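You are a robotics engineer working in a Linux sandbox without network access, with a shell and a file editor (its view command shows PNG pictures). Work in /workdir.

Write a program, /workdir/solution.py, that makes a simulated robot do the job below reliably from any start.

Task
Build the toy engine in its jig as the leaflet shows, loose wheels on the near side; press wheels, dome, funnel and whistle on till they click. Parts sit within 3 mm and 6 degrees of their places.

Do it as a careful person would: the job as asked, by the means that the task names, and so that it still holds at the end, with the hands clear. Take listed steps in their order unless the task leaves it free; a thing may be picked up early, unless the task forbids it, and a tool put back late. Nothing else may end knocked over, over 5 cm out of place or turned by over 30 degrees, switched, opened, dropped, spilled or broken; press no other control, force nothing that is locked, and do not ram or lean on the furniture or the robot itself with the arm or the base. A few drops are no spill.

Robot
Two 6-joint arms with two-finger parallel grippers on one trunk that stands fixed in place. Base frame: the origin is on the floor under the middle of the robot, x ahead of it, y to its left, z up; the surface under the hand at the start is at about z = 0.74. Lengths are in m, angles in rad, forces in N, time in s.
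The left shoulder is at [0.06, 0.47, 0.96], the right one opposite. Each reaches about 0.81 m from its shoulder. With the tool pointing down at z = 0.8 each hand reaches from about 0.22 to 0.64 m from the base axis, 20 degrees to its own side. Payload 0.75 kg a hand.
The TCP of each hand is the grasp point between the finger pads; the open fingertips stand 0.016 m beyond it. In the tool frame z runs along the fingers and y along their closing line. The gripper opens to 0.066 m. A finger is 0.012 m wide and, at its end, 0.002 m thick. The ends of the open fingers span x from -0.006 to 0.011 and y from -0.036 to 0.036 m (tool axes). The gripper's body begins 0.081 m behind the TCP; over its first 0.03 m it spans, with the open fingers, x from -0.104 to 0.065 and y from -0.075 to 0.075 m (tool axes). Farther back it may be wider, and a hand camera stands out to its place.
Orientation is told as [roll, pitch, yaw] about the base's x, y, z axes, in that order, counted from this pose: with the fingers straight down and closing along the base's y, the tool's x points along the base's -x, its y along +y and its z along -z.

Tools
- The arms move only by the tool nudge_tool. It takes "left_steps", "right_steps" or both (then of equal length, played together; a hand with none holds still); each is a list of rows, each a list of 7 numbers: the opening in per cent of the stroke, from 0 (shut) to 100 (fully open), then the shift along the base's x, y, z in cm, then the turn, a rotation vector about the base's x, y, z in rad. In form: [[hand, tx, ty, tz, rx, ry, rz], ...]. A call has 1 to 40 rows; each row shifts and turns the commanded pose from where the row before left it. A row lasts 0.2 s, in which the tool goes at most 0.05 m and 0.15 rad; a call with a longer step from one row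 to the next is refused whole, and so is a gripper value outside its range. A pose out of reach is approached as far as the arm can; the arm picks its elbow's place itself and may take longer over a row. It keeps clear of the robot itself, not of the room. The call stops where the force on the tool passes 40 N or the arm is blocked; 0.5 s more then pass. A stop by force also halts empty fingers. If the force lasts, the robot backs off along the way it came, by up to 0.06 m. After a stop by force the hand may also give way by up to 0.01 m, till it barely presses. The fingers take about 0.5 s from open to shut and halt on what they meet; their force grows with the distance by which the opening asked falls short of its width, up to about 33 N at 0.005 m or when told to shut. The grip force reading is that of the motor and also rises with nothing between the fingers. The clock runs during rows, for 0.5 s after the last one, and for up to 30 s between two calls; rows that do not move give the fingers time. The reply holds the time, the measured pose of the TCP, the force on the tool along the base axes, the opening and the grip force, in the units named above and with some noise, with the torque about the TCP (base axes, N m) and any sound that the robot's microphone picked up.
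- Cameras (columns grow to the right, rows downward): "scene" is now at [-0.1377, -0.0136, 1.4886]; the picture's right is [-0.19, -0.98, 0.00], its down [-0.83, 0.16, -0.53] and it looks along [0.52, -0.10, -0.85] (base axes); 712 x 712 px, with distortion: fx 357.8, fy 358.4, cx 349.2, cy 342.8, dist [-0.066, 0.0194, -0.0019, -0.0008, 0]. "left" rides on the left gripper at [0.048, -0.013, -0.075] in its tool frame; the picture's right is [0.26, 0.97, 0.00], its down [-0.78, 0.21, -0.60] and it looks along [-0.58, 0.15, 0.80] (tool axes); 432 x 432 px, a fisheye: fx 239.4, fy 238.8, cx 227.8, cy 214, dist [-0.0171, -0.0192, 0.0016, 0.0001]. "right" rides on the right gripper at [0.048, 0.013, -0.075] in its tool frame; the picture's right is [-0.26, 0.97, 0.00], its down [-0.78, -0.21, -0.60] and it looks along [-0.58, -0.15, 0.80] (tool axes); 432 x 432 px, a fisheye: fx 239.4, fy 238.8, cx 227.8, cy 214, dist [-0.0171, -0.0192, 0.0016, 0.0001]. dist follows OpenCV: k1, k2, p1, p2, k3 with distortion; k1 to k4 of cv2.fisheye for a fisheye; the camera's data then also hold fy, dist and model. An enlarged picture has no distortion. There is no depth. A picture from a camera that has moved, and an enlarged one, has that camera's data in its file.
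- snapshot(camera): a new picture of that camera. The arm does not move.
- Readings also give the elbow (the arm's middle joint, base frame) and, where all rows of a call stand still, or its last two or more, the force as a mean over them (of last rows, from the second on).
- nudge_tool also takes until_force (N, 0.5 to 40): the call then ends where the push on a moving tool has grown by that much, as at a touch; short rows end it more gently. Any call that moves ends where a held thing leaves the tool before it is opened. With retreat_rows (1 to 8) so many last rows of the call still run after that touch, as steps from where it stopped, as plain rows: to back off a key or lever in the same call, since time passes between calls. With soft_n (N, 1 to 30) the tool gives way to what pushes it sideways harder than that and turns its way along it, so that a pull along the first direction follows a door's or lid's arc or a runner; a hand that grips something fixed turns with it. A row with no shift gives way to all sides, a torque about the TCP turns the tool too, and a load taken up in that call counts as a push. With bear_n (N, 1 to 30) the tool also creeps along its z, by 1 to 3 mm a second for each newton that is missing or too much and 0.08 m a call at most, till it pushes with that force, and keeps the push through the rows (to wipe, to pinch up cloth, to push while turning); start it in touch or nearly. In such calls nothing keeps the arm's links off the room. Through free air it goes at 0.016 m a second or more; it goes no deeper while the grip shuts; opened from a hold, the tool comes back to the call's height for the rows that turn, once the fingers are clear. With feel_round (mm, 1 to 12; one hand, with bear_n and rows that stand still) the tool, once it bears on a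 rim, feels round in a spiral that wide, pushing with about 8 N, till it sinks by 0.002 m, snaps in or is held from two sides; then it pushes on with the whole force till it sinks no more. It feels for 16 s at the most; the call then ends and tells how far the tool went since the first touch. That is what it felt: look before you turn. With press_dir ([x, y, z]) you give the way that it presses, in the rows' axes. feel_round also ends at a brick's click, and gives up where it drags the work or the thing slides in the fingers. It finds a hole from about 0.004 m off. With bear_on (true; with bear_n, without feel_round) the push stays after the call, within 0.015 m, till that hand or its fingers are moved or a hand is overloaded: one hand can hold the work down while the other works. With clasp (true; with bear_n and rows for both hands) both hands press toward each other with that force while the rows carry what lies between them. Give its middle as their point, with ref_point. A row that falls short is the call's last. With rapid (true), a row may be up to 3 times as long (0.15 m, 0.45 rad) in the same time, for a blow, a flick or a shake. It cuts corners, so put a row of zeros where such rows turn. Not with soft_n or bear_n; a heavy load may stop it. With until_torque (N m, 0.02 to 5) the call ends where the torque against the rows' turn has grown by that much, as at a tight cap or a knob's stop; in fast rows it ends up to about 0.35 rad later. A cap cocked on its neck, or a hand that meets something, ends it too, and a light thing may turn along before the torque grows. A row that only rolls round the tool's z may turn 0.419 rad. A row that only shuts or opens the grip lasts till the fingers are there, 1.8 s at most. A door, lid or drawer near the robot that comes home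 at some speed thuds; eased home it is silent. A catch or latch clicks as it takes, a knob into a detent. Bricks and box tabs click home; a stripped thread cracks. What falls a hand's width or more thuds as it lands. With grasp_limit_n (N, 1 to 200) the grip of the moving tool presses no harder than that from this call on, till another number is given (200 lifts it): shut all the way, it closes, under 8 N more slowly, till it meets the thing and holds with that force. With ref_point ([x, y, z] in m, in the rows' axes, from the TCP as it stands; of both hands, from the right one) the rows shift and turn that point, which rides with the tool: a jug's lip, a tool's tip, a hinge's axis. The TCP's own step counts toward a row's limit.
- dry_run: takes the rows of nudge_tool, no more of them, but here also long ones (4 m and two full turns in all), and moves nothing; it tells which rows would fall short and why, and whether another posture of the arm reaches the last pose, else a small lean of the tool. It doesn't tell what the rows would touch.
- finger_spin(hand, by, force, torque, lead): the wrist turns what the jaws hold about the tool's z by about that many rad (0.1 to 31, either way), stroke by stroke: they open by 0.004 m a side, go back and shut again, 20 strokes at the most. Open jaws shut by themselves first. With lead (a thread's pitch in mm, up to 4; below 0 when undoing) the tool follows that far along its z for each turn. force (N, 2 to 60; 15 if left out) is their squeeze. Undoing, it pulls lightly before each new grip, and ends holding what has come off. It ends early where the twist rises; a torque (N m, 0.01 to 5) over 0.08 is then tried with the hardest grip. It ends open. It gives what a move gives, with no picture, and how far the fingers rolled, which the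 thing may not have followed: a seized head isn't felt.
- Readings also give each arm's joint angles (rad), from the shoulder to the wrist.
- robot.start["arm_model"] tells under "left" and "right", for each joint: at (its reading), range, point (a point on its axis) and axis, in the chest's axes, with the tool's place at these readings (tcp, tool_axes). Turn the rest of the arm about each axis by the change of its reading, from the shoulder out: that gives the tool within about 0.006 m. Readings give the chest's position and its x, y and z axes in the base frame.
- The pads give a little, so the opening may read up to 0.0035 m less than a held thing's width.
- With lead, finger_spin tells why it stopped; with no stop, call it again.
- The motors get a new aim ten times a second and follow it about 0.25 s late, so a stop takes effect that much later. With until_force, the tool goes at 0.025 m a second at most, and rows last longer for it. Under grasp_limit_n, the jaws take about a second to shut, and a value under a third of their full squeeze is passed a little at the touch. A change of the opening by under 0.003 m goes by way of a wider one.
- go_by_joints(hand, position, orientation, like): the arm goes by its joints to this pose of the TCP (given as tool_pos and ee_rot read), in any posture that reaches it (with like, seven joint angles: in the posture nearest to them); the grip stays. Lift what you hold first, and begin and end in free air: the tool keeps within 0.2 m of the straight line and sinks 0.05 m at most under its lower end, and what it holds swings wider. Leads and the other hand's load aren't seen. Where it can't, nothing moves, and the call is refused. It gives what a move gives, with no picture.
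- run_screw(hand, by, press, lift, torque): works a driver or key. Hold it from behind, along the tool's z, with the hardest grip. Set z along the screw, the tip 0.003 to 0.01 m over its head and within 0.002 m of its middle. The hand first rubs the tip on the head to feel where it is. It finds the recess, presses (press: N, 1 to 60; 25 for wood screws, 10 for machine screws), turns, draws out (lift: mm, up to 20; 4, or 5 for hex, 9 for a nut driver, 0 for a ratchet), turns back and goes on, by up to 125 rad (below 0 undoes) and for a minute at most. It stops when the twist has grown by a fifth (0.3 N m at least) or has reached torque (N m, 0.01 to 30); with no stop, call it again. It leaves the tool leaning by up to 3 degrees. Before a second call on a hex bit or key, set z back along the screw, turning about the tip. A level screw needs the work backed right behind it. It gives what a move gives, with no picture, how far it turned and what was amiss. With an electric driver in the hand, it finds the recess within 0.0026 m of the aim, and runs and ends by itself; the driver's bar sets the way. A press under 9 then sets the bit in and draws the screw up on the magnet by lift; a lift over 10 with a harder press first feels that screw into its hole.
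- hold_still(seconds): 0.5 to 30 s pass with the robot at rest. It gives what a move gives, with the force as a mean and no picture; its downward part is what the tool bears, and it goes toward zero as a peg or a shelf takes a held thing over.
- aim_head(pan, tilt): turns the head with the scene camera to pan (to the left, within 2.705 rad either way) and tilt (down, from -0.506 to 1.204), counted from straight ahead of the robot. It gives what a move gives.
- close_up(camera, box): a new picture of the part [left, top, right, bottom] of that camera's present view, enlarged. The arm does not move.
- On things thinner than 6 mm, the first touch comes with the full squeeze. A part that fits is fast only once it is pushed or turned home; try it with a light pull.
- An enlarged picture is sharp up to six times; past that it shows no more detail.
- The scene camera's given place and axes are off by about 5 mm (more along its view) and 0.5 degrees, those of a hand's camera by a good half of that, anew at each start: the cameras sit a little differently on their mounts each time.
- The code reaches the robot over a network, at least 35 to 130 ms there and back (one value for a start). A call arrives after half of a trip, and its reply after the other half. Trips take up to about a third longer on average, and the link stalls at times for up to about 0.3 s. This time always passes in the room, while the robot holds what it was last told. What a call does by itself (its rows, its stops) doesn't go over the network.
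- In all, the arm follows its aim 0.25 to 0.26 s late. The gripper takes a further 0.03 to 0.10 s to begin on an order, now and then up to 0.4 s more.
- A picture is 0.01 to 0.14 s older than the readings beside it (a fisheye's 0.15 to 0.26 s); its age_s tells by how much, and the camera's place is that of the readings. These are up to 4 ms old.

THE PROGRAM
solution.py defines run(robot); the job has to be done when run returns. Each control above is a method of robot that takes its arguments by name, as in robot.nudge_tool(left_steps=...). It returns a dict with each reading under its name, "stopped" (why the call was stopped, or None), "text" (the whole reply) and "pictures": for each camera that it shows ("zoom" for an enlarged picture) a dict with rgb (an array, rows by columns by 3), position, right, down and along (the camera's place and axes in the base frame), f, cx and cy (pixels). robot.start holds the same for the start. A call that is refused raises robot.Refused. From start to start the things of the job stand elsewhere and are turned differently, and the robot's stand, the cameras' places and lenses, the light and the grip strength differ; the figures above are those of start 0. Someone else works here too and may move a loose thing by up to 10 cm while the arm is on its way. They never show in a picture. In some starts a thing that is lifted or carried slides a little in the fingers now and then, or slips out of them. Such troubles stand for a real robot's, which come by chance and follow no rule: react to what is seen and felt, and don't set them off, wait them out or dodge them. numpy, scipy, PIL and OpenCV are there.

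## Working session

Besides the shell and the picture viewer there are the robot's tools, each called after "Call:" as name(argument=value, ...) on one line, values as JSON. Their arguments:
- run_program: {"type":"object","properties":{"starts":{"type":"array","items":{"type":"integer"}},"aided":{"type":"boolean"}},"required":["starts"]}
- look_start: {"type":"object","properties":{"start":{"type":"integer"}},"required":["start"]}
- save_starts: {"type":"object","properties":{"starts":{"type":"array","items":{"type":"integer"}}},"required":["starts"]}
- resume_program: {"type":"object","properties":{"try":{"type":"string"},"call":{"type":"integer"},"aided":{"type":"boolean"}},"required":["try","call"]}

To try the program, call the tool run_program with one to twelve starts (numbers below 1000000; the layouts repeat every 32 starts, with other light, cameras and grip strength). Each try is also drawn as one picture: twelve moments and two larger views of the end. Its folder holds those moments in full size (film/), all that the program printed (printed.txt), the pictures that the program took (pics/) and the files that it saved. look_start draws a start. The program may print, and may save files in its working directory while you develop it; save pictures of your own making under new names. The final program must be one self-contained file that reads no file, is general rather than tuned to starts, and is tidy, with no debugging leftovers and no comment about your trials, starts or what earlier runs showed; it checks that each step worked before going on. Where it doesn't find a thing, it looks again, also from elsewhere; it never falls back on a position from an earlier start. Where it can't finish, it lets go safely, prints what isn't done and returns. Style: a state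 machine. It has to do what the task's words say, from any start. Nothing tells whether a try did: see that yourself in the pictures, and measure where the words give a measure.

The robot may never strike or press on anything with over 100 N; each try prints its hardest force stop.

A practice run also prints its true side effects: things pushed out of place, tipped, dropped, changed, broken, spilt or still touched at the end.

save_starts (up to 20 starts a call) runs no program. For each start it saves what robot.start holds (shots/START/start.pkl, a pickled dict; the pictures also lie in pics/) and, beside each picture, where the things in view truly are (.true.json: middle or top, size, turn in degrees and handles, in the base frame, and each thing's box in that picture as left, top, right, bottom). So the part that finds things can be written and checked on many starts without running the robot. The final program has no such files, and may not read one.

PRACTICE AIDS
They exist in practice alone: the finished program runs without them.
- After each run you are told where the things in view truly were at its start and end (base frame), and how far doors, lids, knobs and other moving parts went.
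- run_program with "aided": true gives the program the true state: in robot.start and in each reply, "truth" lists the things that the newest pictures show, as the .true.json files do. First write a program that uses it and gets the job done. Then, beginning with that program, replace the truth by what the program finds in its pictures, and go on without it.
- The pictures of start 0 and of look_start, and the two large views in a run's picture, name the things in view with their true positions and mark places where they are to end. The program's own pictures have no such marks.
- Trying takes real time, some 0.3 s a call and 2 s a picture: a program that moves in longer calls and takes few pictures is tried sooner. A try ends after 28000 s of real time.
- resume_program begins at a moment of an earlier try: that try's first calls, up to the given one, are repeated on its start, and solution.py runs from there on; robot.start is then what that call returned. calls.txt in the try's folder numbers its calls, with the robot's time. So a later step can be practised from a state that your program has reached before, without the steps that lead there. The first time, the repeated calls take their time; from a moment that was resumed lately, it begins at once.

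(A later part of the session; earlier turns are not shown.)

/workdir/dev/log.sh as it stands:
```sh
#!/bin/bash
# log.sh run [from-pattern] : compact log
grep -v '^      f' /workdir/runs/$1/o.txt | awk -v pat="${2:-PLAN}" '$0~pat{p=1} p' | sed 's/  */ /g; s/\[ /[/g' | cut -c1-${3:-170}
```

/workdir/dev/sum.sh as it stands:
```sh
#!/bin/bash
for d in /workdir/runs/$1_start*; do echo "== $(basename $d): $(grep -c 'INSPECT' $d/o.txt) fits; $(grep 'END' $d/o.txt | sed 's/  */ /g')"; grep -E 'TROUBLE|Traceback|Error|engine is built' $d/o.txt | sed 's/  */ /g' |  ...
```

Call:
run_program(starts=[9,4,13,15,5,2,0,11], aided=true)

```text
start 9: the program ran to its end; ended at 334 s after 192 calls; force stops 0; side effects: none; picture: runs/047_start9/film.png
truly, at the start (base frame, m): wheeled axle middle [0.5, -0.075, 0.773], turned 104.0 degrees; walnut keeper middle [0.231, 0.092, 0.749], turned 104.0 degrees; wheeled axle middle [0.265, 0.292, 0.773], turned -165.0 degrees; walnut keeper middle [0.453, 0.183, 0.749], turned 105.0 degrees; wheeled axle middle [0.447, 0.402, 0.773], turned 13.0 degrees; walnut keeper middle [0.498, 0.236, 0.749], turned -51.0 degrees; yellow buffer beam middle [0.291, 0.199, 0.75], turned -139.0 degrees; yellow buffer beam middle [0.355, 0.423, 0.75], turned 75.0 degrees; walnut footplate middle [0.278, -0.145, 0.745], turned -91.0 degrees; green boiler middle [0.568, -0.319, 0.762], turned 9.0 degrees; black smokebox middle [0.252, -0.37, 0.762], turned -126.0 degrees; blue cab middle [0.493, -0.45, 0.773], turned 51.0 degrees; white cab roof middle [0.352, -0.315, 0.745], turned -87.0 degrees; loose red wheel middle [0.494, 0.076, 0.746], turned -79.0 degrees; loose red wheel middle [0.301, 0.108, 0.746], turned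 -118.0 degrees; loose red wheel middle [0.339, 0.302, 0.746], turned 137.0 degrees
truly, at the end (base frame, m): wheeled axle middle [0.428, -0.1, 0.774], turned -99.0 degrees; walnut keeper middle [0.231, 0.092, 0.749], turned 104.0 degrees; wheeled axle middle [0.228, 0.385, 0.773], turned -154.0 degrees; walnut keeper middle [0.453, 0.183, 0.749], turned 105.0 degrees; wheeled axle middle [0.429, -0.047, 0.774], turned 90.0 degrees; walnut keeper middle [0.498, 0.236, 0.749], turned -51.0 degrees; yellow buffer beam middle [0.291, 0.199, 0.75], turned -139.0 degrees; yellow buffer beam middle [0.355, 0.423, 0.75], turned 75.0 degrees; walnut footplate middle [0.278, -0.145, 0.745], turned -91.0 degrees; green boiler middle [0.568, -0.319, 0.762], turned 9.0 degrees; black smokebox middle [0.252, -0.37, 0.762], turned -126.0 degrees; blue cab middle [0.493, -0.45, 0.773], turned 51.0 degrees; white cab roof middle [0.352, -0.315, 0.745], turned -87.0 degrees; loose red wheel middle [0.494, 0.076, 0.746], turned -79.0 degrees; loose red wheel middle [0.301, 0.108, 0.746], turned -118.0 degrees; loose red wheel middle [0.339, 0.302, 0.746], turned 137.0 degrees
Setback: the axle is not where it was.
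Setback: the axle is not where it was.
Setback: the axle is not where it was.
Setback: the axle is not where it was.

start 4: the program ran to its end; ended at 787 s after 573 calls; force stops 0; side effects: none; picture: runs/047_start4/film.png
truly, at the start (base frame, m): wheeled axle middle [0.247, 0.157, 0.773], turned 136.0 degrees; walnut keeper middle [0.268, -0.26, 0.749], turned 47.0 degrees; wheeled axle middle [0.458, 0.253, 0.773], turned -13.0 degrees; walnut keeper middle [0.398, 0.063, 0.749], turned -20.0 degrees; wheeled axle middle [0.42, 0.345, 0.773], turned 151.0 degrees; walnut keeper middle [0.548, -0.02, 0.749], turned -146.0 degrees; yellow buffer beam middle [0.236, 0.067, 0.75], turned -17.0 degrees; yellow buffer beam middle [0.594, -0.122, 0.75], turned 84.0 degrees; walnut footplate middle [0.324, -0.086, 0.745], turned -95.0 degrees; green boiler middle [0.668, -0.414, 0.762], turned -119.0 degrees; black smokebox middle [0.242, -0.592, 0.762], turned 157.0 degrees; blue cab middle [0.583, -0.182, 0.773], turned -75.0 degrees; white cab roof middle [0.489, -0.497, 0.745], turned 30.0 degrees; loose red wheel middle [0.506, 0.12, 0.746], turned 81.0 degrees; loose red wheel middle [0.333, 0.111, 0.746], turned -104.0 degrees; loose red wheel middle [0.578, 0.094, 0.746], turned -13.0 degrees
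truly, at the end (base frame, m): wheeled axle middle [0.431, -0.098, 0.773], turned -90.0 degrees; walnut keeper middle [0.432, -0.098, 0.788], turned -90.0 degrees; wheeled axle middle [0.432, -0.202, 0.773], turned 91.0 degrees; walnut keeper middle [0.398, 0.063, 0.749], turned -20.0 degrees; wheeled axle middle [0.43, -0.15, 0.773], turned -91.0 degrees; walnut keeper middle [0.548, -0.02, 0.749], turned -146.0 degrees; yellow buffer beam middle [0.236, 0.067, 0.75], turned -17.0 degrees; yellow buffer beam middle [0.594, -0.122, 0.75], turned 84.0 degrees; walnut footplate middle [0.324, -0.086, 0.745], turned -95.0 degrees; green boiler middle [0.668, -0.414, 0.762], turned -119.0 degrees; black smokebox middle [0.242, -0.592, 0.762], turned 157.0 degrees; blue cab middle [0.583, -0.182, 0.773], turned -75.0 degrees; white cab roof middle [0.489, -0.497, 0.745], turned 30.0 degrees; loose red wheel middle [0.404, -0.098, 0.773], turned -90.0 degrees; loose red wheel middle [0.403, -0.15, 0.773], turned -91.0 degrees; loose red wheel middle [0.404, -0.203, 0.773], turned 91.0 degrees

start 13: the program ran to its end; ended at 718 s after 512 calls; force stops 0; side effects: none; picture: runs/047_start13/film.png
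truly, at the start (base frame, m): wheeled axle middle [0.521, 0.085, 0.773], turned 59.0 degrees; walnut keeper middle [0.228, 0.248, 0.749], turned -87.0 degrees; wheeled axle middle [0.607, 0.161, 0.773], turned -73.0 degrees; walnut keeper middle [0.528, -0.009, 0.749], turned 97.0 degrees; wheeled axle middle [0.496, 0.303, 0.773], turned 138.0 degrees; walnut keeper middle [0.396, 0.279, 0.749], turned -31.0 degrees; yellow buffer beam middle [0.3, 0.057, 0.75], turned 52.0 degrees; yellow buffer beam middle [0.231, 0.13, 0.75], turned -135.0 degrees; walnut footplate middle [0.294, -0.124, 0.745], turned 112.0 degrees; green boiler middle [0.502, -0.281, 0.762], turned -173.0 degrees; black smokebox middle [0.332, -0.361, 0.762], turned -68.0 degrees; blue cab middle [0.455, -0.374, 0.773], turned -129.0 degrees; white cab roof middle [0.585, -0.1, 0.745], turned 117.0 degrees; loose red wheel middle [0.313, 0.128, 0.746], turned -58.0 degrees; loose red wheel middle [0.431, 0.155, 0.746], turned 2.0 degrees; loose red wheel middle [0.455, 0.392, 0.746], turned 88.0 degrees
truly, at the end (base frame, m): wheeled axle middle [0.43, -0.049, 0.773], turned -90.0 degrees; walnut keeper middle [0.43, 0.003, 0.788], turned 90.0 degrees; wheeled axle middle [0.43, -0.101, 0.773], turned -90.0 degrees; walnut keeper middle [0.528, -0.009, 0.749], turned 97.0 degrees; wheeled axle middle [0.43, 0.003, 0.773], turned 90.0 degrees; walnut keeper middle [0.396, 0.279, 0.749], turned -31.0 degrees; yellow buffer beam middle [0.3, 0.057, 0.75], turned 52.0 degrees; yellow buffer beam middle [0.231, 0.13, 0.75], turned -135.0 degrees; walnut footplate middle [0.294, -0.124, 0.745], turned 112.0 degrees; green boiler middle [0.502, -0.281, 0.762], turned -173.0 degrees; black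 smokebox middle [0.332, -0.361, 0.762], turned -68.0 degrees; blue cab middle [0.455, -0.374, 0.773], turned -129.0 degrees; white cab roof middle [0.585, -0.1, 0.745], turned 117.0 degrees; loose red wheel middle [0.403, 0.003, 0.773], turned 90.0 degrees; loose red wheel middle [0.402, -0.101, 0.773], turned 90.0 degrees; loose red wheel middle [0.403, -0.049, 0.773], turned 90.0 degrees

start 15: the program ran to its end; ended at 1157 s after 853 calls; force stops 0; side effects: none; picture: runs/047_start15/film.png
truly, at the start (base frame, m): wheeled axle middle [0.593, 0.081, 0.773], turned -81.0 degrees; walnut keeper middle [0.597, 0.296, 0.749], turned -66.0 degrees; wheeled axle middle [0.586, 0.161, 0.773], turned -41.0 degrees; walnut keeper middle [0.523, 0.297, 0.749], turned 48.0 degrees; wheeled axle middle [0.355, 0.309, 0.773], turned 142.0 degrees; walnut keeper middle [0.36, 0.229, 0.749], turned -122.0 degrees; yellow buffer beam middle [0.498, 0.426, 0.75], turned 156.0 degrees; yellow buffer beam middle [0.641, 0.357, 0.75], turned 140.0 degrees; walnut footplate middle [0.35, 0.058, 0.745], turned -118.0 degrees; green boiler middle [0.493, -0.326, 0.762], turned -89.0 degrees; black smokebox middle [0.398, -0.147, 0.762], turned -87.0 degrees; blue cab middle [0.562, -0.044, 0.773], turned 74.0 degrees; white cab roof middle [0.268, -0.211, 0.745], turned -147.0 degrees; loose red wheel middle [0.445, 0.223, 0.746], turned 63.0 degrees; loose red wheel middle [0.435, 0.298, 0.746], turned -110.0 degrees; loose red wheel middle [0.293, 0.387, 0.746], turned -101.0 degrees
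truly, at the end (base frame, m): wheeled axle middle [0.481, -0.052, 0.773], turned -90.0 degrees; walnut keeper middle [0.597, 0.296, 0.749], turned -66.0 degrees; wheeled axle middle [0.48, 0.0, 0.773], turned -90.0 degrees; walnut keeper middle [0.523, 0.297, 0.749], turned 48.0 degrees; wheeled axle middle [0.481, 0.053, 0.773], turned 90.0 degrees; walnut keeper middle [0.481, 0.052, 0.788], turned 91.0 degrees; yellow buffer beam middle [0.498, 0.426, 0.75], turned 156.0 degrees; walnut footplate middle [0.35, 0.058, 0.745], turned -118.0 degrees; green boiler middle [0.493, -0.326, 0.762], turned -89.0 degrees; black smokebox middle [0.398, -0.147, 0.762], turned -87.0 degrees; blue cab middle [0.283, 0.202, 0.773], turned 90.0 degrees; white cab roof middle [0.268, -0.211, 0.745], turned -147.0 degrees; loose red wheel middle [0.453, 0.053, 0.773], turned -90.0 degrees; loose red wheel middle [0.453, 0.0, 0.773], turned -90.0 degrees; loose red wheel middle [0.454, -0.052, 0.773], turned 90.0 degrees; yellow dome middle [0.654, -0.129, 0.752], turned -55.0 degrees
Setback: the axle at -52 mm does not show in its place.
Setback: the wheel at +0 mm does not show in its place.
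Setback: the wheel at +52 mm does not go home.

start 5: the program ran to its end; ended at 925 s after 714 calls; force stops 0; side effects: none; picture: runs/047_start5/film.png
truly, at the start (base frame, m): wheeled axle middle [0.278, 0.414, 0.773], turned -28.0 degrees; walnut keeper middle [0.596, 0.196, 0.749], turned 84.0 degrees; wheeled axle middle [0.232, 0.303, 0.773], turned -97.0 degrees; walnut keeper middle [0.347, 0.292, 0.749], turned 25.0 degrees; wheeled axle middle [0.498, 0.184, 0.773], turned 42.0 degrees; walnut keeper middle [0.247, 0.163, 0.749], turned -153.0 degrees; yellow buffer beam middle [0.595, 0.28, 0.75], turned 6.0 degrees; yellow buffer beam middle [0.255, 0.096, 0.75], turned -30.0 degrees; walnut footplate middle [0.34, 0.071, 0.745], turned -83.0 degrees; green boiler middle [0.58, -0.105, 0.762], turned -90.0 degrees; black smokebox middle [0.313, -0.252, 0.762], turned -66.0 degrees; blue cab middle [0.429, -0.333, 0.773], turned -97.0 degrees; white cab roof middle [0.565, 0.077, 0.745], turned 39.0 degrees; loose red wheel middle [0.422, 0.281, 0.746], turned -44.0 degrees; loose red wheel middle [0.397, 0.362, 0.746], turned 59.0 degrees; loose red wheel middle [0.257, 0.495, 0.746], turned 179.0 degrees
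truly, at the end (base frame, m): wheeled axle middle [0.431, 0.102, 0.773], turned -90.0 degrees; walnut keeper middle [0.596, 0.196, 0.749], turned 84.0 degrees; wheeled axle middle [0.431, 0.049, 0.773], turned -91.0 degrees; walnut keeper middle [0.347, 0.292, 0.749], turned 25.0 degrees; wheeled axle middle [0.431, -0.002, 0.773], turned -90.0 degrees; walnut keeper middle [0.432, 0.102, 0.788], turned 90.0 degrees; yellow buffer beam middle [0.595, 0.28, 0.75], turned 6.0 degrees; yellow buffer beam middle [0.255, 0.096, 0.75], turned -30.0 degrees; walnut footplate middle [0.34, 0.071, 0.745], turned -83.0 degrees; green boiler middle [0.58, -0.105, 0.762], turned -90.0 degrees; black smokebox middle [0.313, -0.252, 0.762], turned -66.0 degrees; blue cab middle [0.429, -0.333, 0.773], turned -97.0 degrees; white cab roof middle [0.565, 0.077, 0.745], turned 39.0 degrees; loose red wheel middle [0.404, -0.002, 0.773], turned -90.0 degrees; loose red wheel middle [0.404, 0.05, 0.773], turned 89.0 degrees; loose red wheel middle [0.404, 0.102, 0.773], turned 90.0 degrees
Setback: the keeper at +52 mm does not go in.
Setback: the keeper at +52 mm does not go in.

start 2: the program ran to its end; ended at 676 s after 431 calls; force stops 0; side effects: none; picture: runs/047_start2/film.png
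truly, at the start (base frame, m): wheeled axle middle [0.457, 0.4, 0.773], turned 84.0 degrees; walnut keeper middle [0.491, 0.021, 0.749], turned -24.0 degrees; wheeled axle middle [0.237, 0.131, 0.773], turned 111.0 degrees; walnut keeper middle [0.35, 0.175, 0.749], turned 2.0 degrees; wheeled axle middle [0.608, 0.422, 0.773], turned 151.0 degrees; walnut keeper middle [0.245, 0.276, 0.749], turned -30.0 degrees; yellow buffer beam middle [0.511, 0.128, 0.75], turned -133.0 degrees; yellow buffer beam middle [0.439, 0.504, 0.75], turned -76.0 degrees; walnut footplate middle [0.35, -0.026, 0.745], turned 87.0 degrees; green boiler middle [0.519, -0.059, 0.762], turned -2.0 degrees; black smokebox middle [0.432, -0.339, 0.762], turned 95.0 degrees; blue cab middle [0.286, -0.398, 0.773], turned 4.0 degrees; white cab roof middle [0.557, -0.368, 0.745], turned -17.0 degrees; loose red wheel middle [0.626, 0.309, 0.746], turned -55.0 degrees; loose red wheel middle [0.359, 0.344, 0.746], turned 138.0 degrees; loose red wheel middle [0.331, 0.454, 0.746], turned -172.0 degrees
truly, at the end (base frame, m): wheeled axle middle [0.432, 0.049, 0.773], turned 91.0 degrees; walnut keeper middle [0.499, 0.023, 0.749], turned -12.0 degrees; wheeled axle middle [0.43, 0.101, 0.773], turned 90.0 degrees; walnut keeper middle [0.35, 0.175, 0.749], turned 2.0 degrees; wheeled axle middle [0.459, -0.004, 0.779], turned 45.0 degrees; walnut keeper middle [0.245, 0.276, 0.749], turned -30.0 degrees; yellow buffer beam middle [0.511, 0.128, 0.75], turned -133.0 degrees; yellow buffer beam middle [0.439, 0.504, 0.75], turned -76.0 degrees; walnut footplate middle [0.35, -0.026, 0.745], turned 87.0 degrees; green boiler middle [0.519, -0.059, 0.762], turned -2.0 degrees; black smokebox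 middle [0.432, -0.339, 0.762], turned 95.0 degrees; blue cab middle [0.286, -0.398, 0.773], turned 4.0 degrees; white cab roof middle [0.557, -0.368, 0.745], turned -17.0 degrees; loose red wheel middle [0.33, 0.4, 0.746], turned -159.0 degrees; loose red wheel middle [0.4, 0.101, 0.773], turned 90.0 degrees; loose red wheel middle [0.401, 0.049, 0.772], turned 87.0 degrees
Setback: the axle at -52 mm does not show through the wheel.
Setback: there is no way to fit the axle at -52 mm.
Setback: there is no way to fit the axle at -52 mm.
Setback: there is no way to fit the axle at -52 mm.

start 0: the program ran to its end; ended at 964 s after 692 calls; force stops 0; side effects: none; picture: runs/047_start0/film.png
truly, at the start (base frame, m): wheeled axle middle [0.33, 0.175, 0.773], turned 126.0 degrees; walnut keeper middle [0.328, 0.112, 0.749], turned 113.0 degrees; wheeled axle middle [0.679, 0.133, 0.773], turned 136.0 degrees; walnut keeper middle [0.465, -0.011, 0.749], turned -7.0 degrees; wheeled axle middle [0.462, 0.298, 0.773], turned -92.0 degrees; walnut keeper middle [0.376, -0.132, 0.749], turned 131.0 degrees; yellow buffer beam middle [0.377, -0.068, 0.75], turned 43.0 degrees; yellow buffer beam middle [0.39, 0.045, 0.75], turned 83.0 degrees; walnut footplate middle [0.632, -0.193, 0.745], turned -82.0 degrees; green boiler middle [0.649, -0.425, 0.762], turned 168.0 degrees; black smokebox middle [0.55, -0.584, 0.762], turned 65.0 degrees; blue cab middle [0.379, -0.497, 0.773], turned 81.0 degrees; white cab roof middle [0.382, -0.269, 0.745], turned 114.0 degrees; loose red wheel middle [0.569, -0.018, 0.746], turned 91.0 degrees; loose red wheel middle [0.428, 0.121, 0.746], turned 128.0 degrees; loose red wheel middle [0.596, 0.125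, 0.746], turned -84.0 degrees
truly, at the end (base frame, m): wheeled axle middle [0.48, -0.147, 0.773], turned -89.0 degrees; walnut keeper middle [0.328, 0.112, 0.749], turned 113.0 degrees; wheeled axle middle [0.481, -0.251, 0.773], turned 91.0 degrees; walnut keeper middle [0.465, -0.011, 0.749], turned -7.0 degrees; wheeled axle middle [0.481, -0.199, 0.773], turned -89.0 degrees; walnut keeper middle [0.481, -0.147, 0.788], turned 90.0 degrees; yellow buffer beam middle [0.377, -0.068, 0.75], turned 43.0 degrees; yellow buffer beam middle [0.39, 0.045, 0.75], turned 83.0 degrees; walnut footplate middle [0.324, -0.653, 0.745], turned -29.0 degrees; green boiler middle [0.649, -0.425, 0.762], turned 168.0 degrees; black smokebox middle [0.55, -0.584, 0.762], turned 65.0 degrees; blue cab middle [0.379, -0.497, 0.773], turned 81.0 degrees; white cab roof middle [0.382, -0.269, 0.745], turned 114.0 degrees; loose red wheel middle [0.453, -0.148, 0.773], turned -89.0 degrees; loose red wheel middle [0.453, -0.2, 0.773], turned -89.0 degrees; loose red wheel middle [0.454, -0.252, 0.773], turned 91.0 degrees

start 11: the program ran to its end; ended at 795 s after 604 calls; force stops 1, the hardest at 40 N; side effects: none; picture: runs/047_start11/film.png
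truly, at the start (base frame, m): wheeled axle middle [0.569, 0.152, 0.773], turned -45.0 degrees; walnut keeper middle [0.408, 0.356, 0.749], turned -76.0 degrees; wheeled axle middle [0.51, 0.43, 0.773], turned 5.0 degrees; walnut keeper middle [0.483, 0.221, 0.749], turned 180.0 degrees; wheeled axle middle [0.316, 0.269, 0.773], turned 99.0 degrees; walnut keeper middle [0.568, 0.373, 0.749], turned 158.0 degrees; yellow buffer beam middle [0.314, 0.369, 0.75], turned -167.0 degrees; yellow buffer beam middle [0.28, 0.162, 0.75], turned 108.0 degrees; walnut footplate middle [0.272, -0.005, 0.745], turned -87.0 degrees; green boiler middle [0.625, -0.17, 0.762], turned 119.0 degrees; black smokebox middle [0.577, -0.334, 0.762], turned 72.0 degrees; blue cab middle [0.594, -0.048, 0.773], turned -7.0 degrees; white cab roof middle [0.521, -0.157, 0.745], turned 1.0 degrees; loose red wheel middle [0.398, 0.267, 0.746], turned -104.0 degrees; loose red wheel middle [0.487, 0.3, 0.746], turned -89.0 degrees; loose red wheel middle [0.313, 0.511, 0.746], turned 5.0 degrees
truly, at the end (base frame, m): wheeled axle middle [0.432, -0.003, 0.773], turned -90.0 degrees; walnut keeper middle [0.408, 0.356, 0.749], turned -76.0 degrees; wheeled axle middle [0.432, 0.049, 0.773], turned 90.0 degrees; walnut keeper middle [0.483, 0.221, 0.749], turned 180.0 degrees; wheeled axle middle [0.432, 0.101, 0.773], turned 90.0 degrees; walnut keeper middle [0.433, 0.101, 0.788], turned -90.0 degrees; yellow buffer beam middle [0.314, 0.369, 0.75], turned -167.0 degrees; yellow buffer beam middle [0.28, 0.162, 0.75], turned 108.0 degrees; walnut footplate middle [0.272, -0.005, 0.745], turned -87.0 degrees; green boiler middle [0.625, -0.17, 0.762], turned 119.0 degrees; black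 smokebox middle [0.577, -0.334, 0.762], turned 72.0 degrees; blue cab middle [0.594, -0.048, 0.773], turned -7.0 degrees; white cab roof middle [0.521, -0.157, 0.745], turned 1.0 degrees; loose red wheel middle [0.405, 0.101, 0.773], turned -90.0 degrees; loose red wheel middle [0.404, -0.003, 0.773], turned -90.0 degrees; loose red wheel middle [0.404, 0.049, 0.773], turned -90.0 degrees
Setback: the keeper at +52 mm does not go in.
Setback: the keeper at +52 mm does not show in its place.
Setback: the left arm was stopped: stopped in row 40 (left hand): the force on the tool passed its limit at 40 N (the readings are from after the stop); the commanded pose is now the measured one.
```

```bash
cd /workdir; dev/sum.sh 047; dev/log.sh 047_start9 PLAN | grep -v ' T ' | tail -50
```

```text
== 047_start0: 7 fits;  964 END calls 692 views 121 real 980 cpu 71
== 047_start11: 7 fits;  795 END calls 604 views 131 real 894 cpu 76
 675 TROUBLE the keeper at +52 mm does not go in
 743 TROUBLE the keeper at +52 mm does not show in its place
 764 TROUBLE the left arm was stopped: stopped in row 40 (left hand): the force on the tool passed its limit at 40 N (the readings are from after the stop); the commanded pose is now the measured one
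== 047_start13: 7 fits;  718 END calls 512 views 103 real 799 cpu 61
== 047_start15: 10 fits; 1157 END calls 853 views 170 real 1128 cpu 102
 399 TROUBLE the axle at -52 mm does not show in its place
 526 TROUBLE the wheel at +0 mm does not show in its place
 938 TROUBLE the wheel at +52 mm does not go home
== 047_start2: 5 fits;  668 END calls 431 views 132 real 711 cpu 83
 534 TROUBLE the axle at -52 mm does not show through the wheel
 658 TROUBLE there is no way to fit the axle at -52 mm
 668 TROUBLE there is no way to fit the axle at -52 mm
 668 TROUBLE there is no way to fit the axle at -52 mm
== 047_start4: 7 fits;  787 END calls 573 views 105 real 804 cpu 63
== 047_start5: 7 fits;  925 END calls 714 views 135 real 951 cpu 82
 712 TROUBLE the keeper at +52 mm does not go in
 824 TROUBLE the keeper at +52 mm does not go in
== 047_start9: 2 fits;  334 END calls 192 views 65 real 380 cpu 52
 158 TROUBLE the axle is not where it was
 298 TROUBLE the axle is not where it was
 316 TROUBLE the axle is not where it was
 334 TROUBLE the axle is not where it was
 272 AX #150 28/1/88 32/9/91 - ['fit', 'lower', 'advance']
 273 AX #151 28/1/88 31/7/91 - ['fit', 'lower', 'advance']
 273 AX #152 28/1/88 31/5/91 - ['fit', 'lower', 'advance']
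 273 adv True n 4 end 6.0 miss [0.7 -0.2 -5.4 4.2 2. -2. ] lag [-0.1 0.3 -0.4]
 274 AX #153 28/1/88 30/4/91 - ['fit', 'lower', 'advance']
 275 AX #154 28/1/88 30/1/90 - ['fit', 'lower', 'advance']
 275 adv True n 2 end 3.0 miss [1.5 0. -1.6 6.9 0.9 -0.4] lag [-0.9 -0.2 -0.8]
 276 AX #155 28/1/88 30/0/89 - ['rest_axle', 'rest_axle', 'glide']
 277 AX #156 28/1/88 31/0/89 - ['rest_axle', 'rest_axle', 'advance']
 278 AX #157 28/1/88 29/0/89 - ['rest_axle', 'rest_axle', 'advance']
 278 adv True n 2 end 0.4 miss [-0.3 0.1 -0.2 -10.9 -1.1 3.4] lag [0.4 -0.3 -0.7]
 279 AX #158 28/1/88 28/1/89 - ['rest_axle', 'rest_axle', 'advance']
 279 AX #159 29/1/88 28/1/89 - ['rest_axle', 'rest_axle', 'advance']
 280 adv False n 3 end -2.5 miss [1. 0.5 -1. -5.6 -0.2 3.6] lag [2.8 -0.7 0.5]
 280 RELEASE r 6 [-1. -0.5 2. ] lag [-2.7 0.6 -0.4] 29/1/88 28/1/89 -
 282 AX #161 29/1/88 28/1/88 - ['fit', 'let_go', 'set_gap']
 282 gap 22.3 -> 22.6
 284 INSPECT call 162 real 312
 284 TRUE the axle at +0 mm [(array([0., 9., 1.]), 88, -99.0)]
 285 engine v46 0.72/145 [0.3 -0. -0.1]
 285 axle v46 0.77/105 True tip [-34.5 -0.6 34.2] tilt 1.7
 285 PLAN s164 [the axle at -52 mm] axle at [236. 384.] left lean 45>63 w 10.0 cost 1.1+2.2 to [549. -34.] 1s
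 285 PICK call 164 real 315
 298 locate axle v47 0.24/89 False [0. 0. 0. 0. 0. 0.]
 298 search v47 []
 298 TROUBLE the axle is not where it was
 298 RECOVER call 168 real 325
 298 SURVEY call 168 real 325
 303 axle v49 0.82/183 True tip [-34.7 -0.3 35.2] tilt 2.7
 303 axle v49 0.86/146 True tip [-34.1 52.4 35.4] tilt 3.2
 303 review: unsecured ['the axle at +0 mm', 'the axle at +52 mm']
 303 survey missing [] fallen [('keeper', array([229., 83., 760.])), ('axle', array([236., 384., 754.]))]
 303 PLAN s177 [the axle at -52 mm] axle at [236. 384.] left lean 45>63 w 10.0 cost 1.1+2.2 to [549. -34.] 2s
 303 PICK call 177 real 346
 316 locate axle v56 0.23/86 False [0. 0. 0. 0. 0. 0.]
 316 search v56 []
 316 TROUBLE the axle is not where it was
 316 RECOVER call 180 real 353
 316 SURVEY call 180 real 353
 321 axle v58 0.83/175 True tip [-34.7 -0.3 35.2] tilt 2.7
 321 axle v58 0.85/146 True tip [-34.1 52.4 35.5] tilt 3.3
 321 review: unsecured ['the axle at +0 mm', 'the axle at +52 mm']
 321 survey missing [] fallen [('keeper', array([229., 83., 760.])), ('axle', array([236., 384., 754.]))]
 321 PLAN s189 [the axle at -52 mm] axle at [236. 384.] left lean 45>63 w 10.0 cost 1.1+2.2 to [549. -34.] 2s
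 321 PICK call 189 real 373
 334 locate axle v65 0.22/88 False [0. 0. 0. 0. 0. 0.]
 334 search v65 []
 334 TROUBLE the axle is not where it was
 334 HALT
 334 END calls 192 views 65 real 380 cpu 52
```

```bash
cd /workdir; dev/log.sh 047_start9 'survey' | grep -v -E ' T | AX ' | head -40; ls runs/047_start9 runs/047_start9/pics | head -120 | tr '\n' ' '; cat dev/mont.py; cat src/d_vision.py
```

```text
 8 survey missing [] fallen []
 8 CALIBRATE call 11 real 48
 26 engine v10 0.94/154 [0. 0. -0.]
 33 engine v11 0.94/157 [0.4 0.3 -0.3]
 42 engine v12 0.94/169 [-0.1 -0.2 -0. ]
 54 engine v13 0.96/151 [0. -0.2 0.4]
 59 engine v14 0.96/222 [0.3 -0.1 -0.4]
 68 engine v15 0.90/179 [-0.5 -0.1 -0.1]
 79 engine v16 0.96/216 [-0.3 -0.2 -0.1]
 95 engine v17 0.91/254 [-0. 0. -0.]
 102 engine v18 0.96/190 [0.1 -0.1 -0. ]
 111 engine v19 0.93/121 [-0. 0.3 0.4]
 126 engine v20 0.99/115 [-0.3 0.2 0.4]
 137 engine v21 0.95/193 [0.2 -0.4 0.1]
 143 engine v22 0.93/201 [-0.1 -0. -0. ]
 148 engine v23 0.93/223 [0.1 -0.5 -0.5]
 148 PLAN s58 [the axle at +52 mm] axle at [264. 282.] left lean 45>45 w 8.0 cost 1.0+1.2 FIT 4s
 148 PICK call 58 real 154
 158 locate axle v24 0.02/31 False [0. 0. 0. 0. 0. 0.]
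 158 search v24 []
 158 TROUBLE the axle is not where it was
 158 RECOVER call 61 real 161
 158 SURVEY call 61 real 161
 163 review: unsecured []
 163 survey missing [] fallen [('axle', array([236., 384., 754.])), ('keeper', array([229., 83., 760.]))]
 163 PLAN s70 [the axle at +52 mm] axle at [444. 390.] left lean 45>45 w 8.0 cost 1.0+1.2 FIT 2s
 163 PICK call 70 real 185
 176 locate axle v33 0.98/43 True [-1.3 4. -0.1 0. 0. 0. ]
 179 locate axle v34 0.99/50 True [0.2 -0. 0.3 0. 0. 0. ]
 180 settle n 0 [-0.3 -0. 0.8 -5.1 -0. -1.1]
 181 settle n 1 [0.1 0.3 -0.5 -5.2 -0.8 -0.4]
 182 gap 0.0 -> 6.7
 184 FIT call 80 real 198
 193 engine v35 0.91/255 [-0.3 -0.1 0.3]
 193 held v36 0.83 0.84 0.84 n 303 True [0.2 0.6 0.2 -0.2 -0.5 -0.5] gap 6.7
 196 engine v37 0.91/237 [-0.2 0. 0.1]
 196 held v38 0.83 0.83 0.83 n 307 True [0.2 0.6 0.1 -0.1 -0.6 -1.7] gap 6.7
 199 adv True n 2 end 49.5 miss [-0.2 -0.1 -49.3 5.9 2. -2.1] lag [0.5 -0.4 1.3]
 199 settle n 0 [-0.2 -0.1 -0.3 5.9 2. -2.1]
 201 adv True n 3 end 42.0 miss [0.2 -1.6 -41.1 -9.2 -1.2 1.9] lag [0.3 2.2 -1.7]
runs/047_start9: calls.txt film film.png o.txt pics printed.txt s0058.pkl s0061.pkl s0070.pkl s0080.pkl s0115.pkl s0127.pkl s0164.pkl s0168.pkl s0177.pkl s0180.pkl s0189.pkl s0192.pkl solution.py v010.jpg v011.jpg v012.jpg v013.jpg v014.jpg v015.jpg v016.jpg v017.jpg v018.jpg v019.jpg v020.jpg v021.jpg v022.jpg v023.jpg v024.jpg v033.jpg v034.jpg v035.jpg v036.jpg v037.jpg v038.jpg v039.jpg v040.jpg v041.jpg v042.jpg v043.jpg v044.jpg v045.jpg v046.jpg v047.jpg v049.jpg v056.jpg v058.jpg v065.jpg world.pkl  runs/047_start9/pics: 000_left.json 000_left.png 000_right.json 000_right.png 000_scene.json 000_scene.png 004_scene.json 004_scene.png 005_zoom.json 005_zoom.png 006_scene.json 006_scene.png 007_zoom.json 007_zoom.png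 008_zoom.json 008_zoom.png 009_zoom.json 009_zoom.png 010_zoom.json 010_zoom.png 011_zoom.json 011_zoom.png 012_zoom.json 012_zoom.png 016_right.json 016_right.png 020_right.json 020_right.png 024_right.json 024_right.png 029_right.json 029_right.png 033_right.json 033_right.png 037_right.json 037_right.png 042_right.json 042_right.png 048_left.json 048_left.png 052_left.json 052_left.png 056_left.json 056_left.png 061_left.json 061_left.png 066_left.json 066_left.png 070_left.json 070_left.png 073_left.json 073_left.png 077_left.json 077_left.png 079_scene.json 079_scene.png 080_zoom.json 080_zoom.png 081_zoom.json 081_zoom.png 082_zoom.json 082_zoom.png 083_zoom.json import sys,glob
from PIL import Image, ImageDraw
def mont(files,cols,size,out='/workdir/tmp/m.png'):
    rows=(len(files)+cols-1)//cols
    W=Image.new('RGB',(cols*size,rows*size))
    for i,f in enumerate(files):
        im=Image.open(f).convert('RGB'); s=size/max(im.size); im=im.resize((int(im.size[0]*s),int(im.size[1]*s)),Image.LANCZOS)
        ImageDraw.Draw(im).text((3,3),f.split('/')[-1][:-4],fill=(255,0,255))
        W.paste(im,((i%cols)*size,(i//cols)*size))
    W.save(out)
if __name__=='__main__':
    cols,size,d=int(sys.argv[1]),int(sys.argv[2]),sys.argv[3]
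    fs=[]
    for a in sys.argv[4:]:
        if a.isdigit(): fs+=sorted(glob.glob(f'{d}/pics/{int(a):03d}_*.png'))
        else: fs+=sorted(glob.glob(f'{d}/{a}'))
    mont(fs,cols,size)
# ----------------------------------------------------------------------------- pictures

# The colours of each material from shade to glare, in a picture whose mat has the colour MAT.
MAT = np.array([100.0, 110.0, 106.0])
PALETTE = {
    "mat": [(46, 52, 48), (62, 70, 65), (82, 90, 86), (94, 107, 106), (110, 117, 112), (111, 126, 126), (132, 146, 144)],
    "wood": [(84, 62, 36), (120, 94, 60), (131, 114, 86), (173, 143, 108), (165, 150, 122), (206, 193, 167), (235, 225, 205)],
    "walnut": [(28, 16, 6), (46, 26, 5), (86, 55, 28), (95, 67, 46), (104, 80, 66), (139, 125, 124), (185, 182, 188)],
    "red": [(60, 10, 3), (96, 18, 5), (173, 52, 36), (163, 67, 59), (170, 100, 96)],
    "yellow": [(80, 62, 4), (133, 108, 3), (198, 166, 27), (206, 176, 66), (179, 161, 86)],
    "green": [(6, 36, 10), (14, 59, 15), (30, 90, 42), (66, 130, 83), (114, 162, 136)],
    "blue": [(2, 26, 64), (16, 52, 93), (43, 99, 176), (102, 139, 202), (74, 96, 125)],
    "white": [(156, 164, 170), (175, 195, 207), (210, 213, 218), (235, 244, 251)],
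    "black": [(6, 9, 10), (16, 14, 9), (21, 18, 25), (41, 37, 41), (49, 48, 55), (83, 87, 97), (120, 124, 138)],
}
COLOURS = list(PALETTE)


def tone(rgb):
    """Colour coordinates in which shade counts for little."""
    total = rgb.sum(-1) + 45
    return np.stack([(rgb[..., 0] - rgb[..., 1]) / total, (rgb[..., 1] - rgb[..., 2]) / total,
                     0.075 * np.log(total)], -1).astype(np.float32)


def colour_table():
    """The chance of each material for every colour on a grid of 64 levels a channel."""
    levels = np.arange(64) ** 2 / 11.0
    colours = np.stack(np.meshgrid(levels, levels, levels, indexing="ij"), -1).reshape(-1, 3)
    gaps = np.stack([cKDTree(tone(np.concatenate([np.linspace(a, b, 12) for a, b in zip(ramp, ramp[1:])]))).query(tone(colours))[0]
                     for ramp in PALETTE.values()])
    weights = np.exp((gaps.min(0) - gaps) / (0.004 + 1.0 / (colours.sum(1) + 45)))
    return (weights / weights.sum(0)).astype(np.float32)


COLOUR_TABLE = colour_table()


class View:
    """A picture with its lens and the pose at which its camera is believed to be."""

    def __init__(self, picture):
        left, _, right = np.linalg.svd(np.c_[picture["right"], picture["down"], picture["along"]])
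        self.pose = self.given = pose(picture["position"], left @ right)
        self.image = cv2.GaussianBlur(np.asarray(picture["rgb"], np.float32), (0, 0), 0.7)
        self.size = np.array(self.image.shape[1::-1])
        self.focal = np.array([picture["f"], picture.get("fy", picture["f"])])
        self.centre = np.array([picture["cx"], picture["cy"]])
        self.fisheye = picture.get("model") == "fisheye"
        self.dist = np.asarray(picture.get("dist", np.zeros(5)), float)
        self.mat, self.codes, self.chances, self.fingers = MAT, None, {}, []

    def ride(self, arm):
        """Takes the camera's pose, and the fingers in front of it, from an arm."""
        self.pose, self.fingers = arm.calibration.camera(arm.hand, arm.q)[0], finger_bodies(arm.tool, arm.gap)

    @property
    def eye(self):
        return self.pose[:3, 3]

    def project(self, points):
        x, y, z = np.moveaxis((np.asarray(points) - self.eye) @ self.pose[:3, :3], -1, 0)
        k = self.dist
        if self.fisheye:
            across = np.maximum(np.hypot(x, y), 1e-9)
            angle = np.arctan2(across, z)
            scale = angle * np.polyval([k[3], k[2], k[1], k[0], 1], np.minimum(angle, 1.5) ** 2) / across
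            return np.stack([x * scale, y * scale], -1) * self.focal + self.centre
        a, b = x / np.maximum(z, 1e-3), y / np.maximum(z, 1e-3)
        r2 = a * a + b * b
        scale = 1 + k[0] * r2 + k[1] * r2 * r2
        return np.stack([a * scale + 2 * k[2] * a * b + k[3] * (r2 + 2 * a * a),
                         b * scale + k[2] * (r2 + 2 * b * b) + 2 * k[3] * a * b], -1) * self.focal + self.centre

    def shows(self, pixels, margin=4):
        inside = ((pixels > margin) & (pixels < self.size - 1 - margin)).all(-1)
        if self.fisheye:
            inside &= np.linalg.norm(pixels - self.centre, axis=-1) < 0.93 * self.focal[0]
        return inside

    def balance(self, points, guess=None):
        """Takes the colour of the mat from points that mostly lie on it."""
        pixels = self.project(points)
        colours = sample(self.image, pixels[self.shows(pixels)])
        colours = colours[colours.sum(1) > 90]
        if guess is not None and len(colours):
            colours = colours[np.linalg.norm((tone(colours) - tone(guess)) * (1, 1, 0.6), axis=1) < 0.05]
        self.mat = np.median(colours, 0) if len(colours) > 30 else MAT if guess is None else guess
        self.codes, self.chances = None, {}

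    def chance(self, colour, blur=0.0):
        """For each pixel, the chance that it shows this material."""
        if self.codes is None:
            levels = np.sqrt(self.image * (11 * MAT / self.mat).astype(np.float32)).round().clip(0, 63).astype(np.int32)
            self.codes = (levels[..., 0] * 64 + levels[..., 1]) * 64 + levels[..., 2]
        if (colour, blur) not in self.chances:
            self.chances[colour, blur] = (cv2.GaussianBlur(self.chance(colour), (0, 0), blur) if blur
                                          else COLOUR_TABLE[COLOURS.index(colour)][self.codes])
        return self.chances[colour, blur]


def sample(image, pixels):
    """Reads an image between its pixels."""
    count = int(np.prod(pixels.shape[:-1]))
    flat = np.zeros((-(-max(count, 1) // 1024) * 1024, 2), np.float32)
    flat[:count] = pixels.reshape(-1, 2)
    values = cv2.remap(image, flat.reshape(-1, 1024, 2), None, cv2.INTER_LINEAR, borderMode=cv2.BORDER_REPLICATE)
    return values.reshape((-1,) + image.shape[2:])[:count].reshape(pixels.shape[:-1] + image.shape[2:])


class Outline:
    """The points on the edges of some bodies that a view should show."""

    def __init__(self, view, bodies, hiders, moved, spacing=4.0):
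        self.view = view
        eye = apply(inv(moved), view.eye)
        points, tangents, outward, rim, colours = (np.concatenate(column) for column in
                                                   zip(*(self.trace(body, eye, moved, spacing) for body in bodies)))
        keep = view.shows(view.project(apply(moved, points)))
        for body in bodies:
            keep[keep] = ~body.hides(eye, points[keep])
        for body in hiders:
            keep[keep] = ~body.hides(view.eye, apply(moved, points[keep]), skin=0.1 * MM - body.margin)
        points, tangents, outward, rim, colours = (column[keep] for column in (points, tangents, outward, rim, colours))
        beside = points + outward * (2.5 / view.focal[0]) * np.linalg.norm(points - eye, axis=1, keepdims=True)
        beyond = eye + unit(beside - eye) * 1.5
        for body, start, ends in [(b, eye, beyond) for b in bodies] + [(b, view.eye, apply(moved, beyond)) for b in hiders]:
            alike = rim & (colours == COLOURS.index(body.colour))
            if alike.any():
                rim[alike] = ~body.hides(start, ends[alike], skin=0)
        self.points, self.tangents, self.outward, self.rim, self.colours = points, tangents, outward, rim, colours

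    def trace(self, body, eye, moved, spacing):
        """Points, directions and outward sides of the body's edges; rims are where it ends in the picture."""
        shape, turn = body.shape, body.pose[:3, :3]
        sight = apply(inv(body.pose), eye) - shape.ends.mean(1)
        facing = np.einsum("ekj,ej->ek", shape.normals, sight) > 0
        rim = (facing[:, 0] != facing[:, 1]) & (shape.kinds != VALLEY)
        edges = np.flatnonzero(rim | (facing.all(1) & (shape.kinds != SMOOTH)))
        ends = apply(body.pose, shape.ends[edges])
        lengths = np.linalg.norm(np.diff(self.view.project(apply(moved, ends)), axis=1)[:, 0], axis=1)
        total = np.r_[0, np.cumsum(np.minimum(lengths, 600))]
        marks = np.arange(spacing / 2, total[-1], spacing)
        which = np.searchsorted(total, marks) - 1
        share = ((marks - total[which]) / np.diff(total)[which])[:, None]
        points = ends[which, 0] * (1 - share) + ends[which, 1] * share
        tangents = unit(ends[which, 1] - ends[which, 0])
        outward = unit(np.cross(tangents, eye - points))
        outward *= np.where((outward * (shape.normals[edges[which]].sum(1) @ turn.T)).sum(1) < 0, -1, 1)[:, None]
        return points, tangents, outward, rim[edges[which]], np.full(len(points), COLOURS.index(body.colour))

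    def linearise(self, moved, pivot, spread):
        """Pixels, outward normals, and how the pixels move with each column of the spread."""
        points, turn = apply(moved, self.points), moved[:3, :3]
        pixels = self.view.project(points)
        slopes = np.stack([self.view.project(points + 1e-5 * axis) - pixels for axis in (X, Y, Z)], -1) / 1e-5
        along = unit(np.einsum("nij,nj->ni", slopes, self.tangents @ turn.T))
        normals = np.c_[along[:, 1], -along[:, 0]]
        normals *= np.sign(np.einsum("ni,nij,nj->n", normals, slopes, self.outward @ turn.T))[:, None]
        speeds = spread[:3].T[None] + np.cross(spread[3:].T[None], (points - apply(moved, pivot))[:, None])
        return pixels, normals, np.einsum("nij,nkj->nik", slopes, speeds)

    def own_colour(self, pixels, blur=0.0, among=slice(None)):
        """The chance, at some pixels for each point, of that point's own material."""
        colours, out = self.colours[among], np.zeros(pixels.shape[:-1], np.float32)
        for colour in np.unique(colours):
            out[colours == colour] = sample(self.view.chance(COLOURS[colour], blur), pixels[colours == colour])
        return out

    def contrast(self, pixels, normals, blur, among):
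        """How well the two sides of each point differ: by its material on a rim, else by any colour."""
        inner, outer = pixels - normals * (1.5 + blur), pixels + normals * (1.5 + blur)
        if self.rim[among].all():
            return self.own_colour(inner, blur, among) - self.own_colour(outer, blur, among)
        step = np.linalg.norm(sample(self.view.image, pixels - normals * 1.2) - sample(self.view.image, pixels + normals * 1.2), axis=-1)
        return step / (step + 12)

    def edges(self, pixels, normals, reach):
        """Where edges of the picture cross each normal, and how well each suits the point."""
        steps = np.arange(-reach - 3, reach + 3.1, 0.5)
        line = pixels[:, None] + normals[:, None] * steps[:, None]
        along = np.c_[-normals[:, 1], normals[:, 0]][:, None] * 1.5
        values = sum(sample(self.view.image, line + k * along) for k in (-1, 0, 1)) * (MAT / self.view.mat / 3)
        slope = np.linalg.norm(values[:, 6:-4] - values[:, 4:-6], axis=2)
        before, here, after = slope[:, :-2], slope[:, 1:-1], slope[:, 2:]
        peak = (here > before) & (here >= after) & (here > 2.5)
        offsets = steps[6:-6] + np.where(peak, 0.25 * (before - after) / np.minimum(before - 2 * here + after, -1e-6), 0)
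        own = self.own_colour(line)
        inside, outside = np.maximum(own[:, :-12], own[:, 3:-9]), np.minimum(own[:, 12:], own[:, 9:-3])
        suits = np.where(self.rim[:, None], 0.1 + 0.9 * (0.25 + 0.75 * inside) * (1 - outside),
                         0.1 + 0.4 * np.maximum(inside, outside))
        return offsets, np.where(peak, here / (here + 8), 0) * suits


class Match:
    """The rigid motion that lays the outlines of some bodies onto what the views show.

    The columns of spread are the likely motions about the pivot, one standard deviation each.
    Rims lead the match, unless it is plain: then all edges count, as for wood in front of wood."""

    def __init__(self, views, bodies, hiders, pivot, spread, plain=False):
        self.views, self.bodies, self.hiders, self.plain = views, bodies, hiders, plain
        self.pivot, self.spread = np.asarray(pivot, float), spread
        self.amounts = np.zeros(spread.shape[1])
        self.information = np.eye(spread.shape[1])
        self.score, self.count = 0.0, 0
        outlines = self.outlines()
        if sum(self.leading(outline).sum() for outline in outlines) >= 8:
            if self.search(outlines):
                outlines = self.outlines()
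            self.refine(outlines, 7, (1.5, 1.2) if plain else (3.0, 2.5, 2.0, 1.5))
            self.refine(self.outlines(), 4, (1.5, 1.2, 1.0, 0.8, 0.8))

    @property
    def motion(self):
        return motion(self.spread @ self.amounts, self.pivot)

    @property
    def covariance(self):
        return self.spread @ np.linalg.inv(self.information) @ self.spread.T

    def outlines(self):
        return [Outline(view, self.bodies, self.hiders, self.motion, 2.0 if self.plain else 4.0) for view in self.views]

    def leading(self, outline):
        return outline.rim | self.plain

    def search(self, outlines):
        """Tries many motions against the blurred colours, narrowing in on the best."""
        random, size = np.random.default_rng(0), len(self.amounts)
        doubt, searched = np.eye(size), False
        for _ in range(9):
            parts = []
            for outline in outlines:
                rims = np.flatnonzero(self.leading(outline))
                rims = rims[::len(rims) // 160 + 1]
                parts.append([outline, rims] + [column[rims] for column in outline.linearise(self.motion, self.pivot, self.spread)])
            width = np.median(np.concatenate([np.linalg.norm(part[4] @ doubt, axis=(1, 2)) for part in parts]))
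            if width < (0.8 if self.plain else 2.0):
                break
            blur = float(2 ** np.clip(np.floor(np.log2(width / 3)), 0, 3))
            tries = random.standard_normal((900, size)) @ doubt.T * 1.2
            merit = -0.004 * ((self.amounts + tries) ** 2).sum(1)
            for outline, rims, pixels, normals, speeds in parts:
                contrast = outline.contrast(pixels[:, None] + np.einsum("nik,tk->nti", speeds, tries), normals[:, None], blur, rims)
                merit += contrast.sum(0) / sum(len(part[1]) for part in parts)
            best = tries[np.argsort(-merit)[:25]]
            centre = best[:8].mean(0)
            doubt = np.linalg.cholesky((best - centre).T @ (best - centre) / len(best) + 0.04 * doubt @ doubt.T)
            self.amounts, searched = self.amounts + centre, True
        return searched

    def refine(self, outlines, reach, widths):
        """Draws the outline to the nearest suitable edges, with a narrowing tolerance in pixels."""
        rows = []
        for outline in outlines:
            pixels, normals, speeds = outline.linearise(self.motion, self.pivot, self.spread)
            rows.append((np.einsum("ni,nik->nk", normals, speeds), *outline.edges(pixels, normals, reach), self.leading(outline)))
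        slopes, offsets, strengths, rim = (np.concatenate(column) for column in zip(*rows))
        if not rim.any():
            return
        start = self.amounts
        for width in widths:
            misses = offsets - (slopes @ (self.amounts - start))[:, None]
            pulls = strengths * np.exp(-0.5 * (misses / width) ** 2)
            total = pulls.sum(1)
            weights = total / (total + 0.12) * np.where(rim, 1, 0.6)
            trust = weights / (0.5 * width) ** 2 / max(1, weights.sum() / 60)
            self.information = slopes.T @ (slopes * trust[:, None]) + np.eye(len(start))
            pull = slopes.T @ (trust * (pulls * misses).sum(1) / (total + 1e-9)) - self.amounts
            self.amounts = self.amounts + np.linalg.solve(self.information, pull)
        found = (strengths * np.exp(-0.5 * (misses / 1.2) ** 2)).max(1)
        self.score, self.count = float(np.minimum(found[rim] / 0.35, 1).mean()), int(rim.sum())


def spread_of(shift, turn):
    """Likely motions from standard deviations along and about the axes; zero rules a motion out."""
    sizes = np.r_[np.broadcast_to(shift, 3), np.broadcast_to(turn, 3)]
    return np.diag(sizes)[:, sizes > 0]
```

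```bash
cd /workdir; ls runs/047_start9/pics | grep png | sed -n 24,45p | tr '\n' ' '; python3 dev/mont.py 3 520 runs/047_start9 v024.jpg v047.jpg 79 80 83 84
```

```text
066_left.png 070_left.png 073_left.png 077_left.png 079_scene.png 080_zoom.png 081_zoom.png 082_zoom.png 083_zoom.png 084_zoom.png 085_zoom.png 086_zoom.png 090_left.png 093_left.png 101_left.png 102_zoom.png 105_left.png 106_zoom.png 135_left.png 140_right.png 143_right.png 152_right.png 
```

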